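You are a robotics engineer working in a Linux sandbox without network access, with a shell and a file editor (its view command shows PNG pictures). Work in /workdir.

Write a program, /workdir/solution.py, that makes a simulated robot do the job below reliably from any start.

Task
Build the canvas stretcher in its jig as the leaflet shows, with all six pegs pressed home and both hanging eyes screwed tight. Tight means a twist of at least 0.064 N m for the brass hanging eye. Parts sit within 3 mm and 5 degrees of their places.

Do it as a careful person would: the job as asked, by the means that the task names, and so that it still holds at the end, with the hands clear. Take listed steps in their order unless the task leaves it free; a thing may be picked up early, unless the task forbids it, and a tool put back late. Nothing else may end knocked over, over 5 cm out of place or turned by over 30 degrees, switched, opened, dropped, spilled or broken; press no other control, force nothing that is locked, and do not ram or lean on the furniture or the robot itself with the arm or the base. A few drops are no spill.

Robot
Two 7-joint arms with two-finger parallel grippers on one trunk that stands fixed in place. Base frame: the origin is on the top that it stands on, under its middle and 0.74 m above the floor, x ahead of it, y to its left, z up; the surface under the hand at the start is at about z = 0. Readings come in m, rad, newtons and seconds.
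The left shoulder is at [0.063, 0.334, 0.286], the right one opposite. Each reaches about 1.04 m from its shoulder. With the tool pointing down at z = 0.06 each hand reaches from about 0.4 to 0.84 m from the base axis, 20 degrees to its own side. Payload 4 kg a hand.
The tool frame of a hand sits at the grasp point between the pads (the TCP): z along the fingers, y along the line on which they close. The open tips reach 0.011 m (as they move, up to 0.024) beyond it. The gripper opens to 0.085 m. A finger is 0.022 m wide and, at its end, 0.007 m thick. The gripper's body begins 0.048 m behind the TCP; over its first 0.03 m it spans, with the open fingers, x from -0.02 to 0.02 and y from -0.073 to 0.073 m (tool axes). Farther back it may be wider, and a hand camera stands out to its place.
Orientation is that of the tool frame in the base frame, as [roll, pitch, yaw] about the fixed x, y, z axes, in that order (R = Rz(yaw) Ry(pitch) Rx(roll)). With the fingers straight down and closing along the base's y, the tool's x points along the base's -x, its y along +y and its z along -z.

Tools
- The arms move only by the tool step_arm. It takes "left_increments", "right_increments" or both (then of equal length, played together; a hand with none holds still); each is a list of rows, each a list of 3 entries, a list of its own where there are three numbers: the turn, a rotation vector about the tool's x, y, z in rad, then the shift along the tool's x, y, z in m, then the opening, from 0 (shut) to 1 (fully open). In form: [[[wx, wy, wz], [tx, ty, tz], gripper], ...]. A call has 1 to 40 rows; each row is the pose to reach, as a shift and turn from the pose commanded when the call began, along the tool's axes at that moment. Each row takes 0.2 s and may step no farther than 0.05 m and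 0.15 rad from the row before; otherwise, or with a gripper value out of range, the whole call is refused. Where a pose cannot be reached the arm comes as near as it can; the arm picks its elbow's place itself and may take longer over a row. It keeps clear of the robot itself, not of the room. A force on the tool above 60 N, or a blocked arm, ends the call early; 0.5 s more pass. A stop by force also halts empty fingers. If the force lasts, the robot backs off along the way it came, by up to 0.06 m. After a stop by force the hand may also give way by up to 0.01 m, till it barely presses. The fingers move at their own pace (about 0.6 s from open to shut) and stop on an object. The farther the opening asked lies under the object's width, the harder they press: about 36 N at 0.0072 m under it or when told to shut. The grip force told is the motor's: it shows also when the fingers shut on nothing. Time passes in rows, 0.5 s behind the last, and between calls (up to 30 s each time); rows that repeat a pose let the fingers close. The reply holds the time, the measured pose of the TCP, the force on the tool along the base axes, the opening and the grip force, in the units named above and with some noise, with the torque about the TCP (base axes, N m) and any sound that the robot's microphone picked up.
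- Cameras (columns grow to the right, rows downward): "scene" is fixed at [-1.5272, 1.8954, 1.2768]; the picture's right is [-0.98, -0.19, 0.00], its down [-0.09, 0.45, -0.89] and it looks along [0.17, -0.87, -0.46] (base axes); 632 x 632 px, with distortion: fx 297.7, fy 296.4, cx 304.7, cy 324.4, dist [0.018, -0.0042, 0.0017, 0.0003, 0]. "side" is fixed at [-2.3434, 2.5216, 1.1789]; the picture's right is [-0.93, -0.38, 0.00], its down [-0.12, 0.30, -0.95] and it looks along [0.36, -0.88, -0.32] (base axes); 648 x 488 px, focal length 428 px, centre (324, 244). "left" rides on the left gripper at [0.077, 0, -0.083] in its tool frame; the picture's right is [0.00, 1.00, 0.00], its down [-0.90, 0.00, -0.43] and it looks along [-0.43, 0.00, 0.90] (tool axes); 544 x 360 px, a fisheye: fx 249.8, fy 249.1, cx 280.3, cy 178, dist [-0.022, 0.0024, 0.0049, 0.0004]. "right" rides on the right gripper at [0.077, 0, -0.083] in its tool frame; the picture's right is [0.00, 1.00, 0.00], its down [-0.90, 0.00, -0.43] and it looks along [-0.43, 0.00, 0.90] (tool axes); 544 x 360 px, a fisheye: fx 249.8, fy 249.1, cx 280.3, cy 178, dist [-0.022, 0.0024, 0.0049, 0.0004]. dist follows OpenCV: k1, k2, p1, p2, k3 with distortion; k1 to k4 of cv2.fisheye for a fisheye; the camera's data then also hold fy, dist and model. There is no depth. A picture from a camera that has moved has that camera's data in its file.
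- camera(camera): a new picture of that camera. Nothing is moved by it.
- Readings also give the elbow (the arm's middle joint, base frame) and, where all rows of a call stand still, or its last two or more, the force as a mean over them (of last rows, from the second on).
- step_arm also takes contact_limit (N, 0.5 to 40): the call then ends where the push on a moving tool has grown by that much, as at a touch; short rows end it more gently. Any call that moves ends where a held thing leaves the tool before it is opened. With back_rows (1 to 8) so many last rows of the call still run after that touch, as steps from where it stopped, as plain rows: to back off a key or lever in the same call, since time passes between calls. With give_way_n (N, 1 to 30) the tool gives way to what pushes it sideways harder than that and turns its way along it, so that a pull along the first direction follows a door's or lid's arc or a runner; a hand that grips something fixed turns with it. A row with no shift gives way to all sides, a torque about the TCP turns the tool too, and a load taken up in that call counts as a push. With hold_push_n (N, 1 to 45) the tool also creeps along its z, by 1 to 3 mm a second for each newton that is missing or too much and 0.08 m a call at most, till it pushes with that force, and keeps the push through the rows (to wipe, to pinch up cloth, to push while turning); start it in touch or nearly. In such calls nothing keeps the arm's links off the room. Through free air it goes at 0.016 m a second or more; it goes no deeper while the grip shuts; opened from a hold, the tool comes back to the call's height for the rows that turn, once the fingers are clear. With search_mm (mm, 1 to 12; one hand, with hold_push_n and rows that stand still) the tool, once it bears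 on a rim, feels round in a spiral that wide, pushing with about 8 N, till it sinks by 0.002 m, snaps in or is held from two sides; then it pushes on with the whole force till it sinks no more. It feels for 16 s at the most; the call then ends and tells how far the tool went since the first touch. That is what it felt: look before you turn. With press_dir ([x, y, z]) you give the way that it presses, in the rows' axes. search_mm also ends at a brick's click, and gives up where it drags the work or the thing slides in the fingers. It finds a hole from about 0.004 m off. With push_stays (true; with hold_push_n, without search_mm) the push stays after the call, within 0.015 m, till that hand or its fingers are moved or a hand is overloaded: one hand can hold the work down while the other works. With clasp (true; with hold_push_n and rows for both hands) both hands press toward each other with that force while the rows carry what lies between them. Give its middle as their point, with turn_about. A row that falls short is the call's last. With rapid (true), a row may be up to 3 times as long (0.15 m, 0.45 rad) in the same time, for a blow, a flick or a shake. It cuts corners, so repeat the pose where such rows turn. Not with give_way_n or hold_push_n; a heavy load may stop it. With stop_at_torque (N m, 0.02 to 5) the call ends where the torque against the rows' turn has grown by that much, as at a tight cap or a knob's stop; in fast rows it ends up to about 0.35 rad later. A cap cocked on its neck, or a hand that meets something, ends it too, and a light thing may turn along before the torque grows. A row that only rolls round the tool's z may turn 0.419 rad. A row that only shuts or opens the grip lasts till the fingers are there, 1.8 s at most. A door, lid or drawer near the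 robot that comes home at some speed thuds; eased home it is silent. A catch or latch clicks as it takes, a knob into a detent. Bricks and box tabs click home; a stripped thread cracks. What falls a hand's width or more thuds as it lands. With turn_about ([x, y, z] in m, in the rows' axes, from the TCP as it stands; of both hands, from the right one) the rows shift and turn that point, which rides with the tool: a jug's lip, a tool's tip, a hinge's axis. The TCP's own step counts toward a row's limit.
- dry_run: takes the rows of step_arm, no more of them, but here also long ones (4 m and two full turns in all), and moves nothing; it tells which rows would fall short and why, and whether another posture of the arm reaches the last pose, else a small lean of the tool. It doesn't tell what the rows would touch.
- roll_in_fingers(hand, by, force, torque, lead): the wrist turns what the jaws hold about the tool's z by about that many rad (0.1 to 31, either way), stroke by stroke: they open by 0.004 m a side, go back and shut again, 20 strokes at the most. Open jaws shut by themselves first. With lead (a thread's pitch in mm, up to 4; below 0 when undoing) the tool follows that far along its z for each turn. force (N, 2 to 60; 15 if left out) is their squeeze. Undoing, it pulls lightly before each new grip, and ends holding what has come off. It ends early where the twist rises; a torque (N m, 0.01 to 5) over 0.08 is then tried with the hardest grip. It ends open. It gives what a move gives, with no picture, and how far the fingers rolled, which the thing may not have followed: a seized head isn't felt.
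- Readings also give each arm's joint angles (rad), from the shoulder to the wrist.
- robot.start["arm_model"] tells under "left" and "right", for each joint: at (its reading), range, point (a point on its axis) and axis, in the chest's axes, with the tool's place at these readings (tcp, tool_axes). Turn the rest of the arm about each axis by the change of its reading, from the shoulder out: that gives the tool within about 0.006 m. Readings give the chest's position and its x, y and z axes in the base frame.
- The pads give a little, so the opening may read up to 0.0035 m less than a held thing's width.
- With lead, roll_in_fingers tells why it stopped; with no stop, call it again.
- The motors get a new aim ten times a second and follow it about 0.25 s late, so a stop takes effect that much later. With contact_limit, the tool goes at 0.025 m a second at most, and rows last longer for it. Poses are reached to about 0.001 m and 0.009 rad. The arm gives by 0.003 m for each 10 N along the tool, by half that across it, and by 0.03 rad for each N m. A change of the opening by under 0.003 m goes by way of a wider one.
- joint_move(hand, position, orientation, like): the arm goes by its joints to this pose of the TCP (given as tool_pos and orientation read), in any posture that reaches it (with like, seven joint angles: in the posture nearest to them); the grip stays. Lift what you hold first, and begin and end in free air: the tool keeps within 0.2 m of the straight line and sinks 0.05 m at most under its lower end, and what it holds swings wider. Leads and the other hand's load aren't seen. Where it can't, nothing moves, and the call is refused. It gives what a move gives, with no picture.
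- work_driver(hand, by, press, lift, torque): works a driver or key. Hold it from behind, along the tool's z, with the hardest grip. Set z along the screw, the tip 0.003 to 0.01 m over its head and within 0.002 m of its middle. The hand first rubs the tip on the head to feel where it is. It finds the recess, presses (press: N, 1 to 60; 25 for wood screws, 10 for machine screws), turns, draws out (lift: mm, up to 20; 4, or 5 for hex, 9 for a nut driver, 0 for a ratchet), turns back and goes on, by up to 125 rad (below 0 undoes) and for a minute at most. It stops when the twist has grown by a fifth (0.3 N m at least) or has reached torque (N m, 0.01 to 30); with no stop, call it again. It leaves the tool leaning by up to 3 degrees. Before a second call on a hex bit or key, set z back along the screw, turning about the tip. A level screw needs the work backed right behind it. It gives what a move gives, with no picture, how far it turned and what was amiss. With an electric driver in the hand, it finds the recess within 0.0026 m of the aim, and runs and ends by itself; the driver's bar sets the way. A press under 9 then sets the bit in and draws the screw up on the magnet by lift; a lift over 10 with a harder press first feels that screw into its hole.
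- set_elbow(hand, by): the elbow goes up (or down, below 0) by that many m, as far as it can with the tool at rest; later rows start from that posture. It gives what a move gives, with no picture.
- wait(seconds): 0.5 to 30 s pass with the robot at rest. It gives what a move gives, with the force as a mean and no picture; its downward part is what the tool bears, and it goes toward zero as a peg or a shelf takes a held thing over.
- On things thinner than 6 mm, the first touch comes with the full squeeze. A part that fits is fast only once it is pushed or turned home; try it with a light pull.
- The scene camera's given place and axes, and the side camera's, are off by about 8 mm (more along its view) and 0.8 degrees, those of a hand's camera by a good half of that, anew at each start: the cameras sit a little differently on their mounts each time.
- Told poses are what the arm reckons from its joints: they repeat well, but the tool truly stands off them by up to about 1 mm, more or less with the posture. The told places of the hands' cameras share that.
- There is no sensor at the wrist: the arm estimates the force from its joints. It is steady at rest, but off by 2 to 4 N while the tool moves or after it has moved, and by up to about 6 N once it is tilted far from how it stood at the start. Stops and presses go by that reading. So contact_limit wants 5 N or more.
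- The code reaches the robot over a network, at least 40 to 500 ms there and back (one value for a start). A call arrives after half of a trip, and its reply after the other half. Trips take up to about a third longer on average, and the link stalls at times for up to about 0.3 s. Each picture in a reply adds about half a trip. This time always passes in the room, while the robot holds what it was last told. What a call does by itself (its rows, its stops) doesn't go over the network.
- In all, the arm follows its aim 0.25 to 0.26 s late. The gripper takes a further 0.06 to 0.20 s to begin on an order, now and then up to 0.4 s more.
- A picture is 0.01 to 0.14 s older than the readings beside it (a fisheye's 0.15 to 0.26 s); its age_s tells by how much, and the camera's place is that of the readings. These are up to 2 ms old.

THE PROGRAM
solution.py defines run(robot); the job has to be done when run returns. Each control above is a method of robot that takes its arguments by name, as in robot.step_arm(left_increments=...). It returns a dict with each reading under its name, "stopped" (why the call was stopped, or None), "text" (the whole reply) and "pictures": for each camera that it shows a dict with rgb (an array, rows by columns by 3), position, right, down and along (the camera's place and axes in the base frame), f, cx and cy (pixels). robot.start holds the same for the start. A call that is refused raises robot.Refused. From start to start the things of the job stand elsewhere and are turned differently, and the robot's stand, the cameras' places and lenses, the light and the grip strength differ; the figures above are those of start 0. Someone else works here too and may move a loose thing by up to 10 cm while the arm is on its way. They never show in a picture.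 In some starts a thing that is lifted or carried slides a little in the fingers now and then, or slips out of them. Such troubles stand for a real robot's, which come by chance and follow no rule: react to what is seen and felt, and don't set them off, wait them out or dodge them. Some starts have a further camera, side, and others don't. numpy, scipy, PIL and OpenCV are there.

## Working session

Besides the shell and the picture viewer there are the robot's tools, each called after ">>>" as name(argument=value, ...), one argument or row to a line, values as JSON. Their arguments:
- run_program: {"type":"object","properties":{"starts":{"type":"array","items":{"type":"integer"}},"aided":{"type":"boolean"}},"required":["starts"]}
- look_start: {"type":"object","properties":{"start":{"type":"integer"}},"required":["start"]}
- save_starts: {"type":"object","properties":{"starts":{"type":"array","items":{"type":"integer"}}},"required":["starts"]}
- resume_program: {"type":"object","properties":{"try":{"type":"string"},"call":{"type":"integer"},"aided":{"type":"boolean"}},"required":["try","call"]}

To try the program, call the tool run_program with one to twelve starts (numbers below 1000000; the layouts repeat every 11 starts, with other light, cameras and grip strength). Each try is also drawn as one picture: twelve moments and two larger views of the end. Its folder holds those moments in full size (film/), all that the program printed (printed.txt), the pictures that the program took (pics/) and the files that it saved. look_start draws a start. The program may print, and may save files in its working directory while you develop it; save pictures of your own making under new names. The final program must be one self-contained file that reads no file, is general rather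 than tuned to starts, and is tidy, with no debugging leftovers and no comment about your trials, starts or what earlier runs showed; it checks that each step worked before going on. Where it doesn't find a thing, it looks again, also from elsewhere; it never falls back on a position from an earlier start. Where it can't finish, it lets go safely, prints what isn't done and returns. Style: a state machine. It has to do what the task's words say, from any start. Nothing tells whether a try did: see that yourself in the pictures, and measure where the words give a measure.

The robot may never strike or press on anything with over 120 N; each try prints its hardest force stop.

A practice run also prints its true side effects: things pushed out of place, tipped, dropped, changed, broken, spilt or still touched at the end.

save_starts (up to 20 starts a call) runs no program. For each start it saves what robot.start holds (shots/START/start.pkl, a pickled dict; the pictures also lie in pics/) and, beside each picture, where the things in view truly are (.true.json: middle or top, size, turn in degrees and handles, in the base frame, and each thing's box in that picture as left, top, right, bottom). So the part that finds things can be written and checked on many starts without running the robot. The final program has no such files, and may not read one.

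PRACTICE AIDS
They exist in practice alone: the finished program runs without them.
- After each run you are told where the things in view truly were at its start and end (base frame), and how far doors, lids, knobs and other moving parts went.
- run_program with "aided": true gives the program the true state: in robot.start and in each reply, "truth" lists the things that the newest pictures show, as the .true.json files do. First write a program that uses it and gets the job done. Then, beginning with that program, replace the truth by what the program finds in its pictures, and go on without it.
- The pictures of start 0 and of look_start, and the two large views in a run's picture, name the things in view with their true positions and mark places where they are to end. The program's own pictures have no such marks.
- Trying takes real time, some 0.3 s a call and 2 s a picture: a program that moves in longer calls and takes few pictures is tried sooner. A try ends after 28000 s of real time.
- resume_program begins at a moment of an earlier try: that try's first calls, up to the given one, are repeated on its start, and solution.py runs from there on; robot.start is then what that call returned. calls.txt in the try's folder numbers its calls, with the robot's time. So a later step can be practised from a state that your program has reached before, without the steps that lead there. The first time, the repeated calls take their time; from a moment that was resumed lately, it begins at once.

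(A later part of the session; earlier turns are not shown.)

```bash
cd /workdir; cat > dev/why <<'E'
#!/bin/bash
# why RUN [regex] : the lines of the step that led to each trouble
dev/show $1 | awk -v pat="${2:-.}" '/^== (examine|plan)/&&!k{b=""} /^== (examine)/{k=1;b=""} /^== (pick|survey|press|screw)/{k=0} {b=b"\n"$0} /^!!/{if($0~pat)print b; b="";k=0}' | grep -E "^!!|examined|grasp|fit (eye|peg q|long|short|brace)|touch_down|heard|left the tool|pic |gap 0.0[0-9]* [1-9]" | grep -v joint_move | sed -e 's/  */ /g' -e 's/step_arm . //' -e 's/camera . //' | cut -c1-140 | awk '/touch_down/{printf "td%s ",$3; next} /pic /{printf "%s ",$0; next} {print}'
E
chmod +x dev/why; dev/why 022_start39; echo; dev/why 022_start40; echo; dev/why 022_start42
```

```text
 #409 pic 62  #413 pic 63  examined eye q0.86 [ 220.2 -506.5 7.5] yaw-13.4 tilt106.1 | err [-0.8 -0.5 -1.5] true yaw -12 tilt 113
 grasp cost 5.8 lean 20 gap 36 width 22 pad 3.7,2.0 seat None
 #417 pic 64  fit eye q0.85 [ 220.1 -505.6 7.5] yaw-17.1 tilt106.1 | err [-0.9 0.4 -1.5] true yaw -12 tilt 113 moved [-0.1 0.9 -0. ]
td0.0 td-1.5  #422 t 757.0 [0.2152, -0.5168, 0.0261] F [0.1, -0.6, 7.4] gap 0.0096 44.3
!! TROUBLE the fingers missed the eye
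 #504 pic 73  #508 pic 74  examined eye q0.74 [ 223.9 -512.2 18.9] yaw35.8 tilt4.7 | err [0.9 0.8 2.9] true yaw 36 tilt 137
 grasp cost 3.2 lean 17 gap 36 width 22 pad -0.0,4.0 seat 12
 #512 pic 75  fit eye q0.34 [ 223.2 -512.6 19. ] yaw39.1 tilt0.0 | err [0.2 0.4 3. ] true yaw 36 tilt 137 moved [-0.8 -0.4 -0. ]
!! TROUBLE the eye is no longer where it was
 #560 pic 89  #563 pic 90  examined eye q0.72 [ 217.6 -516.8 4.2] yaw34.0 tilt1.7 | err [ -5.4 -3.8 -11.8] true yaw 36 tilt 137
 grasp cost 2.7 lean 10 gap 30 width 22 pad 3.0,7.0 seat 12
 #567 pic 91  fit eye q0.11 [ 218.5 -517.4 19. ] yaw32.7 tilt0.0 | err [-4.5 -4.4 3. ] true yaw 36 tilt 137 moved [ 0.9 -0.6 -0. ]
!! TROUBLE the eye is no longer where it was
 #614 pic 105  #617 pic 106  examined eye q0.72 [ 218.3 -516.1 4.6] yaw34.8 tilt1.9 | err [ -4.7 -3.1 -11.4] true yaw 36 tilt 137
 grasp cost 3.0 lean 10 gap 30 width 22 pad -1.5,7.0 seat 12
 #621 pic 107  fit eye q0.46 [ 217.8 -513.7 19. ] yaw35.1 tilt0.0 | err [-5.2 -0.7 3. ] true yaw 36 tilt 137 moved [-0.5 2.5 -0. ]
td3.5 !! TROUBLE something is in the way at the eye
 #670 pic 121  #673 pic 122  examined eye q0.73 [ 217.1 -517.1 4.3] yaw35.5 tilt1.3 | err [ -4.9 -4.1 -11.7] true yaw 37 tilt 135
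 grasp cost 3.5 lean 30 gap 30 width 22 pad 0.0,7.0 seat 12
 #677 pic 123  fit eye q0.04 [ 217.7 -517.2 19. ] yaw34.8 tilt0.0 | err [-4.3 -4.2 3. ] true yaw 37 tilt 135 moved [ 0.6 -0.1 0. ]
!! TROUBLE the eye is no longer where it was
 #724 pic 137  #727 pic 138  examined eye q0.73 [ 217.3 -517. 4.2] yaw35.2 tilt1.7 | err [ -4.7 -4. -11.8] true yaw 37 tilt 135
 grasp cost 3.9 lean 40 gap 30 width 22 pad 1.5,7.0 seat 12
 #731 pic 139  fit eye q0.69 [ 218.1 -516.8 19. ] yaw35.6 tilt0.0 | err [-3.9 -3.8 3. ] true yaw 37 tilt 135 moved [ 0.8 0.2 -0. ]
td-0.0 td-1.6  #736 t 1511.0 [0.2238, -0.5267, 0.037] F [-1.3, -1.2, 1.5] gap 0.0 35.4
!! TROUBLE the fingers missed the eye

 #611 pic 65  #614 pic 66  examined eye q0.83 [ 458.7 -391.5 10.3] yaw78.3 tilt98.7 | err [1.7 0.5 0.3] true yaw 79 tilt 97
 grasp cost 3.9 lean 0 gap 36 width 22 pad -6.0,3.3 seat 11
 #618 pic 67  fit eye q-0.00 [ 458.8 -391.5 10.3] yaw78.7 tilt96.9 | err [ 37.8 -66.5 0.3] true yaw 86 tilt 97 moved [ 0.1 -0. 0. ]
!! TROUBLE the eye is no longer where it was

 #299 pic 43  #302 pic 44  examined peg q0.92 [ 214.9 -367.4 14.4] yaw-1.5 tilt9.0 | err [-0.1 1.6 0.4] true yaw 47 tilt 0
 grasp cost 2.6 lean 30 gap 30 width 16 pad -3.0,7.0 seat 8
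 #306 pic 45  fit peg q0.00 [ 214.9 -367.6 14.4] yaw-1.2 tilt0.0 | err [ 78.9 -19.6 6.4] true yaw 76 tilt 90 moved [-0. -0.2 0. ]
!! TROUBLE the peg is no longer where it was
 #354 pic 59  #357 pic 60  examined peg q0.95 [ 135.6 -347.8 8.2] yaw76.8 tilt90.8 | err [-0.4 0.2 0.2] true yaw 76 tilt 90
 grasp cost 5.8 lean 40 gap 30 width 16 pad 3.1,3.9 seat 8
 #362 pic 61  fit peg q0.00 [ 135.3 -349.2 8.2] yaw76.6 tilt90.8 | err [-0.7 -1.2 0.2] true yaw 76 tilt 90 moved [-0.3 -1.4 0. ]
!! TROUBLE the peg is no longer where it was
 #542 pic 94  #545 pic 95  examined eye q0.90 [ 310.2 -517.8 6.3] yaw-102.0 tilt92.3 | err [0.2 0.2 1.3] true yaw 77 tilt 87
 grasp cost 4.1 lean 10 gap 50 width 38 pad -7.8,2.2 seat None
 #549 pic 96  fit eye q0.78 [ 310.1 -518.6 6.2] yaw-103.5 tilt92.3 | err [ 0.1 -0.6 1.2] true yaw 77 tilt 87 moved [-0.2 -0.8 -0. ]
td-0.6 td-1.8  #554 t 1108.9 [0.307, -0.5279, 0.0279] F [-9.6, -1.7, 17.5] gap 0.0244 20.7
!! TROUBLE the fingers missed the eye
```

```bash
cd /workdir; wc -l dev/s*.py; cat dev/s9_job.py
```

```text
   139 dev/s1_geometry.py
   384 dev/s2_arm.py
   213 dev/s3_camera.py
   139 dev/s4_shapes.py
   268 dev/s5_finders.py
   186 dev/s6_scene.py
   264 dev/s7_grasps.py
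   155 dev/s8_hands.py
   379 dev/s9_job.py
  2127 total


# ------------------------------------------------------------------------------------- the job

PATIENCE = 30           # setbacks after which the job is given up
PEG_TOP = FRAME_TOP - SHANK[PEG] + PEG.size[2]
WEDGE_FORCE = 15        # N, for a tip that has found its hole but rubs on the rim
PITCH, THREAD_TURNS = 0.00165, 3
TWIST = 0.12            # N m, well above what counts as tight
ROUND_THE_RING = 0.034  # an opening in which an eye's ring can turn freely

# A peg is pushed, if need be harder, and then round about, which slides a frame off a fence that it rides on.
PUSHES = [dict(hold_push_n=25), dict(hold_push_n=40), dict(hold_push_n=25, search_mm=4)]

# Where a bar is tried round its seen seat: mm along it, mm across it and degrees.
BAR_PROBES = sorted(grid((0, 1.2, -1.2), (0, 1, -1), (0, 0.35, -0.35)), key=np.count_nonzero)

# Where a tip is tried round the seen hole, in mm: along the camera's view, in which a single
# picture tells least, and across it. There is a new look before each row.
PROBES = [[(0, 0), (1.5, 0), (-1.5, 0), (0, 1.3), (0, -1.3)],
          [(0, 0), (3, 0), (-3, 0), (1.5, 1.3), (1.5, -1.3), (-1.5, 1.3), (-1.5, -1.3)],
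          [(0, 0), (4.5, 0), (-4.5, 0), (3, 1.3), (3, -1.3), (-3, 1.3), (-3, -1.3)]]


class Job:
    """The state machine. Each state is a method that returns the next state, or raises Trouble.

    survey -> choose -> (examine) -> plan -> pick -> lay_bar -> check_bar -> choose
                                                  -> (right_eye) -> insert -> choose -> press or screw
                                                  -> set_down -> choose
    Trouble leads to recover, and from there to set_down, survey or choose.
    """

    def __init__(self, robot):
        self.scene = Scene()
        self.hands = Hands(robot, self.scene)
        self.first_views = [self.hands.view_of(arm, robot.start) for arm in (self.hands.arm, self.hands.other)]
        self.thing = self.grasp = self.seat = self.last_trouble = None
        self.setbacks = 0
        self.outdated = True        # whether the bench has to be surveyed before the next step
        self.tried_spots, self.tried_grasps = [], []
        self.turned = dict.fromkeys(HOLES, 0.0)
        self.chance = np.random.default_rng(0)

    def run(self):
        state = self.survey
        while state:
            try:
                state = state()
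            except Trouble as trouble:
                print(f"{state.__name__}: {trouble}")
                self.note(trouble)
                state = self.recover if self.setbacks < PATIENCE else self.give_up

    def note(self, trouble):
        self.setbacks += 1
        self.outdated |= isinstance(trouble, Surprise) or str(trouble) == str(self.last_trouble)
        self.last_trouble = trouble
        if self.thing:
            self.tried_spots.append(self.thing.centre)
        if self.grasp:
            self.tried_grasps.append(self.grasp.pose)

    def survey(self):
        """Looks over the whole bench with both hands; after a setback, from other places."""
        hands, views, self.first_views = self.hands, self.first_views, []
        self.thing = self.grasp = None
        stray = np.array([0.04, 0.04, 25, 8]) * (self.setbacks > 0)
        for arm in (hands.arm, hands.other):
            hands.use(arm)
            hands.survey(views, lambda: stray * self.chance.uniform(-1, 1, 4))
        self.scene.read(views)
        self.outdated = False
        return self.choose

    def choose(self):
        """Takes the leaflet's next step, and the thing to do it with."""
        scene, self.thing, self.grasp = self.scene, None, None
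        if self.outdated:
            return self.survey
        to_do = [seat for seat in SEATS if seat not in scene.done]
        if not to_do:
            return self.finish
        kind = to_do[0].kind
        self.seat = next((seat for seat in to_do if seat.kind is kind and seat in scene.filled), None)
        if self.seat:
            return self.check_bar if kind not in SHANK else self.press if kind is PEG else self.screw
        things = [thing for thing in scene.loose if thing.kind is kind]
        if not things and self.setbacks:
            things = [thing for thing in scene.hints if thing.kind is kind and not self.tries_at(thing)]
        if not things:
            raise Surprise(f"no {kind.name} is to be seen")
        self.thing = min(things, key=lambda thing: self.tries_at(thing) - thing.quality)
        return self.examine if kind in SHANK else self.plan

    def tries_at(self, thing):
        return sum(np.linalg.norm(spot - thing.centre) < 0.015 for spot in self.tried_spots)

    def examine(self):
        """Looks closely from two sides at how a small part lies."""
        scene, hands, part = self.scene, self.hands, self.thing
        hands.use(hands.nearest(part.centre)[0])
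        views = []
        for _ in range(2):
            views.append(hands.look(*close_views(part, scene.boxes(part), views)))
        expected = part in scene.loose
        scene.forget(part)
        scene.follow(views)
        seen = find_part(views, part.kind, part.centre, scene.boxes(), 0.02)
        if seen is None or seen.quality < SURE:
            raise (Surprise if expected else Trouble)(f"the {part.kind.name} is not where it was seen")
        self.thing = scene.settled(views, seen)
        scene.loose.append(self.thing)
        return self.plan

    def plan(self):
        """Finds a grasp; a small part that cannot go in as it can be gripped is laid aside first."""
        hands, thing = self.hands, self.thing
        for arm in hands.nearest(thing.centre):
            hands.use(arm)
            for direct in (True, False) if thing.kind in SHANK else (True,):
                self.grasp = plan_grasp(self.scene, arm, hands.other, thing, direct, self.tried_grasps)
                if self.grasp:
                    self.seat = self.grasp.seat
                    return self.pick
        raise Trouble(f"no hand gets at the {thing.kind.name}")

    def pick(self):
        """Looks once more from above, grips and lifts."""
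        scene, hands, arm, grasp, kind = self.scene, self.hands, self.hands.arm, self.grasp, self.thing.kind
        arm.set_gap(grasp.gap)
        arm.travel(hands.planner(), grasp.posture, raised(grasp.pose, HOVER))
        seen = scene.seen_again(hands.snap(), grasp.thing, self.thing)
        grasp.thing, grasp.pose = seen, seen.pose @ inverse(grasp.held.pose)
        arm.go(raised(grasp.pose, 0.03))
        if arm.touch_down(just_above := raised(grasp.pose, 0.005)) < 0.002:
            arm.settle(just_above, 0.0008)
            arm.touch_down(grasp.pose, 0.003 if kind is EYE else 0.001)
        if arm.pose[2, 3] > grasp.pose[2, 3] + 0.003:
            raise Surprise(f"something is in the way at the {kind.name}")
        arm.set_gap(0)
        if not hands.grips(grasp.width):
            arm.set_gap(grasp.gap)
            raise (Trouble if kind in SHANK else Surprise)(f"the fingers missed the {kind.name}")
        off = (inverse(arm.pose) @ grasp.pose)[:3, 3]
        hands.held = grasp.held.carried(frame(off * [1, 0, 1]))
        scene.forget(self.thing)
        if arm.rise(HOVER) or not hands.grips(grasp.width):
            raise Surprise(f"the {kind.name} did not come up")
        if self.seat is None:
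            return self.set_down
        return self.right_eye if askew(hands.held) else self.insert if kind in SHANK else self.lay_bar

    def right_eye(self):
        """Turns an eye that was gripped lying so that it points along the fingers."""
        hands, planner = self.hands, self.hands.planner()
        way = righting_way(self.scene, planner, hands.held)
        if way is None:
            raise NoWay("the hand cannot get to the brace to right the eye")
        best, start, posture = way
        hands.arm.travel(planner, posture, start)
        self.scene.follow([hands.regard()], hands.load.boxes)
        if hands.arm.go(*righting_paths(self.scene.jig.pose, hands.held)[best], step=0.008, contact_limit=20):
            raise Trouble("the eye was lost or caught at the brace")
        hands.held = in_line(hands.held)
        return self.insert

    def lay_bar(self):
        """Lowers the bar, trying round the seen place until it sinks all the way into its seat."""
        scene, hands, arm = self.scene, self.hands, self.hands.arm
        width = self.seat.kind.width
        for probes in (BAR_PROBES[:7], BAR_PROBES[:7], BAR_PROBES):
            hands.bring(width, self.seat)
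            goal = min(seat_goals(scene, hands.held, self.seat)[0], key=lambda goal: swing_between(goal, arm.pose))
            place, height = scene.place(self.seat).pose, 0.014
            arm.go(raised(goal, ABOVE_SEAT))
            for forth, aside, yaw in probes:
                spot = place @ level(0.001 * forth, 0.001 * aside, 0, yaw * DEG) @ inverse(place) @ goal
                arm.settle(raised(spot, height), swing=0.004, tries=3)
                height = arm.touch_down(spot, 0.003)
                if not hands.grips(width):
                    raise Trouble(f"the {self.seat.kind.name} has slipped in the fingers")
                if height < 0.0022:
                    hands.let_go(width + RELEASE)
                    scene.filled[self.seat] = self.seat
                    return self.check_bar
                arm.rise(0.003)
                height += 0.003
            arm.rise(ABOVE_SEAT - height)
        raise Surprise(f"the {self.seat.kind.name} does not sink into its seat")

    def check_bar(self):
        """Looks from the side, where a bar that rides up on something shows."""
        place = self.scene.place(self.seat)
        sides = heading(place.pose[:3, 1]) + np.array([0, np.pi])
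        view = self.hands.look(*views_about(place.centre, 0.26, sides, 30 * DEG))
        self.scene.follow([view])
        if not self.scene.bar_in([view], self.seat):
            raise Surprise(f"the {place.kind.name} does not lie in its seat")
        self.scene.done.add(self.seat)
        return self.choose

    def insert(self):
        """Stands the peg or eye in its hole, trying round the seen place until the tip sinks in."""
        scene, hands, arm, kind = self.scene, self.hands, self.hands.arm, self.seat.kind
        for probes in PROBES:
            goal, ahead = self.aim_at_hole(hands.bring(kind.width, self.seat))
            for forth, aside in probes:
                spot = moved(goal, 0.001 * (forth * ahead + aside * np.cross(Z, ahead)))
                arm.settle(raised(spot, 0.003))
                depth = -arm.touch_down(spot, SET_IN[kind] + 0.001)
                if 0.001 < depth < 0.006:
                    depth = -arm.touch_down(spot, SET_IN[kind] + 0.001, WEDGE_FORCE)
                if not hands.grips(kind.width):
                    raise Trouble(f"the {kind.name} has slipped in the fingers")
                if depth > 0.004:
                    scene.fill(self.seat, hands.let_go(kind.width + RELEASE))
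                    self.turned[self.seat] = 0.0
                    return self.choose
                arm.rise(0.003 + max(depth, 0))
                goal = raised(goal, max(-depth, 0))
            arm.rise(ABOVE_HOLE - 0.003)
        raise Trouble(f"the {kind.name} does not go into its hole")

    def aim_at_hole(self, view):
        """The tool pose that puts the tip on the hole, and the level direction of the view. A picture
        shows on which lines of sight tip and hole lie; a touch beside the hole tells where on them."""
        scene, hands, arm = self.scene, self.hands, self.hands.arm
        mouth, sight = scene.hole_in(view, self.seat, hands.load.boxes), unit(hands.load.pose[:3, 3] - view.eye)
        goal = level(*mouth, heading(hands.load.pose[:3, 0])) @ inverse(hands.held.pose)
        beside = moved(goal, np.copysign(0.012, -self.seat.pose[0, 3]) * scene.jig.pose[:3, 0])
        arm.go(raised(beside, 0.008))
        early = arm.touch_down(beside, 0.008)
        arm.rise(0.004)
        if abs(early) > 0.006:
            raise Surprise(f"the {self.seat.kind.name} does not meet the frame where it should")
        farther = -early * sight[2] / (sight[2] ** 2 + 0.1)
        return moved(goal, early * Z - farther * sight * [1, 1, 0]), unit(sight * [1, 1, 0])

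    def hover_over_hole(self, gap, height, yaws):
        """Brings an upright hand above the hole, from where it can come down to this height."""
        hands, (x, y, _) = self.hands, self.scene.place(self.seat).centre
        goals = np.array([level(x, y, height, yaw) @ DOWN for yaw in yaws])
        for arm in (hands.arm, hands.other):
            hands.use(arm)
            arm.set_gap(gap)
            with contextlib.suppress(NoWay):
                return hands.reach(raised(goals, 0.04), ends=goals)
        raise Trouble(f"no hand gets at the {self.seat.kind.name} in its hole")

    def standing_part(self, views):
        part = self.scene.part_in(views, self.seat)
        if part is None:
            self.scene.empty(self.seat)
            raise Surprise(f"the {self.seat.kind.name} does not stand in its hole")
        return part

    def press(self):
        """Pushes the peg home with the shut finger tips."""
        scene, hands = self.scene, self.hands
        self.hover_over_hole(0, PEG_TOP + tip_reach(0), FULL_TURN)
        arm, view = hands.arm, hands.snap()
        self.standing_part([view])
        x, y, _ = scene.hole_in(view, self.seat)
        goal = frame((x, y, PEG_TOP + tip_reach(0)), arm.aim[:3, :3])
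        arm.go(raised(goal, 0.016))
        arm.touch_down(goal, 0.002)
        for push in PUSHES:
            arm.go(arm.aim, rest=8, **push)
            proud = arm.pose[2, 3] - goal[2, 3]
            if proud < (0.0015 if "snap" in arm.readings["text"] else 0):
                break
        arm.rise(HOVER)
        if not -0.004 < proud < 0.0015:
            raise Trouble(f"the peg's head stands {1000 * proud:.0f} mm off its home")
        scene.filled[self.seat] = self.seat
        scene.done.add(self.seat)
        return self.choose

    def screw(self):
        """Turns the eye in by half turns, then in short strokes until the twist has risen."""
        goal = self.straddle_eye()
        arm, seat, stroke = self.hands.arm, self.seat, 0.0
        while self.turned[seat] < 2 * np.pi * (THREAD_TURNS + 3):
            free = 2 * np.pi * THREAD_TURNS - 1.0 - self.turned[seat]
            by = min(free, np.pi) if free > 0.5 else 0.5
            if stroke + by > np.pi + 0.7:
                arm.set_gap(ROUND_THE_RING)
                arm.roll(-np.pi)
                stroke -= np.pi
                arm.settle(self.ring_grip(goal) @ turn(stroke * Z), 0.0008, tries=1)
            before, grip = arm.pose, dict(torque=0.08) if free > 0.5 else dict(torque=TWIST, force=30)
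            reply = arm.call("roll_in_fingers", hand=arm.name, by=by, lead=1000 * PITCH, **grip)
            arm.aim, arm.opening = arm.pose, arm.gap
            gained = by + rotvec_of((inverse(before @ turn(by * Z)) @ arm.pose)[:3, :3])[2]
            stroke, self.turned[seat] = stroke + gained, self.turned[seat] + max(gained, 0.2)
            if "twist at the wrist rose" in reply["text"] and grip["torque"] == TWIST:
                arm.set_gap(ROUND_THE_RING)
                arm.rise(HOVER)
                self.scene.filled[seat] = Thing(EYE, seat.pose)
                self.scene.done.add(seat)
                return self.choose
        self.turned[seat] = 0.0
        arm.set_gap(ROUND_THE_RING)
        raise Trouble("the eye turns without getting tight")

    def ring_grip(self, pose):
        """The pose at the height at which the pads cover the ring, as far in as the eye is now."""
        depth = min(SET_IN[EYE] + PITCH * self.turned[self.seat] / (2 * np.pi), SHANK[EYE])
        return raised(pose, FRAME_TOP - depth + EYE.hold - 0.006 + tip_reach(0) - pose[2, 3])

    def straddle_eye(self):
        """Sets the open jaws round the ring, on the eye's axis, with the wrist wound back."""
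        scene, hands = self.scene, self.hands
        yaw = heading(scene.filled[self.seat].carried(scene.jig.pose).pose[:3, 0])
        self.hover_over_hole(ROUND_THE_RING, self.ring_grip(DOWN)[2, 3], (yaw, yaw + np.pi))
        arm, views = hands.arm, [hands.snap()]
        wound_back = hands.arm.wrist_roll < 0
        arm.roll(np.pi if wound_back else -np.pi)
        views.append(hands.snap())
        if wound_back:
            arm.roll(-np.pi)
        eye = self.standing_part(views)
        mouth = np.mean([scene.hole_in(view, self.seat) for view in views], 0)
        goal = min((self.ring_grip(level(*mouth, heading(eye.pose[:3, 0]) + half) @ DOWN) for half in (0, np.pi)),
                   key=lambda goal: swing_between(goal, arm.pose))
        arm.go(raised(goal, 0.03))
        if arm.touch_down(goal) > 0.003:
            raise Trouble("something is in the way at the eye")
        arm.settle(goal)
        return goal

    def set_down(self):
        """Lays a small part on a free spot, where it can be gripped better; puts a bar back."""
        hands, arm, grasp = self.hands, self.hands.arm, self.grasp
        try:
            if hands.held.kind in SHANK:
                goal = hands.carry(grasp.width, None)
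            else:
                goal = grasp.thing.pose @ inverse(hands.held.pose)
                hands.reach(raised(goal, HOVER)[None], ends=goal[None])
        except NoWay:
            goal, self.outdated = hands.straight_down(), True
        arm.touch_down(goal, 0.002)
        if arm.gap < 0.002:
            raise Surprise(f"the {hands.held.kind.name} has slipped out of the fingers")
        self.scene.loose.append(hands.let_go(min(grasp.gap, grasp.width + RELEASE)))
        self.setbacks += 0.5
        return self.choose

    def recover(self):
        """Gets the hand clear, and empty."""
        hands = self.hands
        hands.get_clear()
        if hands.held and hands.arm.gap > 0.002:
            return self.set_down
        if hands.held:
            hands.held, self.outdated = None, True
        return self.choose

    def finish(self):
        self.hands.park()
        print("The stretcher is built: bars seated, six pegs pressed home, both eyes tight.")

    def give_up(self):
        """Sets down what the hand holds, gets clear and tells what is left to do."""
        hands = self.hands
        with contextlib.suppress(Trouble):
            if hands.held:
                hands.arm.touch_down(hands.straight_down())
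                hands.let_go(hands.arm.gap + RELEASE)
            hands.get_clear()
            hands.park()
        left = [seat.kind.name for seat in SEATS if seat not in self.scene.done]
        print("Not done:", ", ".join(f"{left.count(name)} x {name}" for name in dict.fromkeys(left)) or "parking the arm")


def run(robot):
    Job(robot).run()
```

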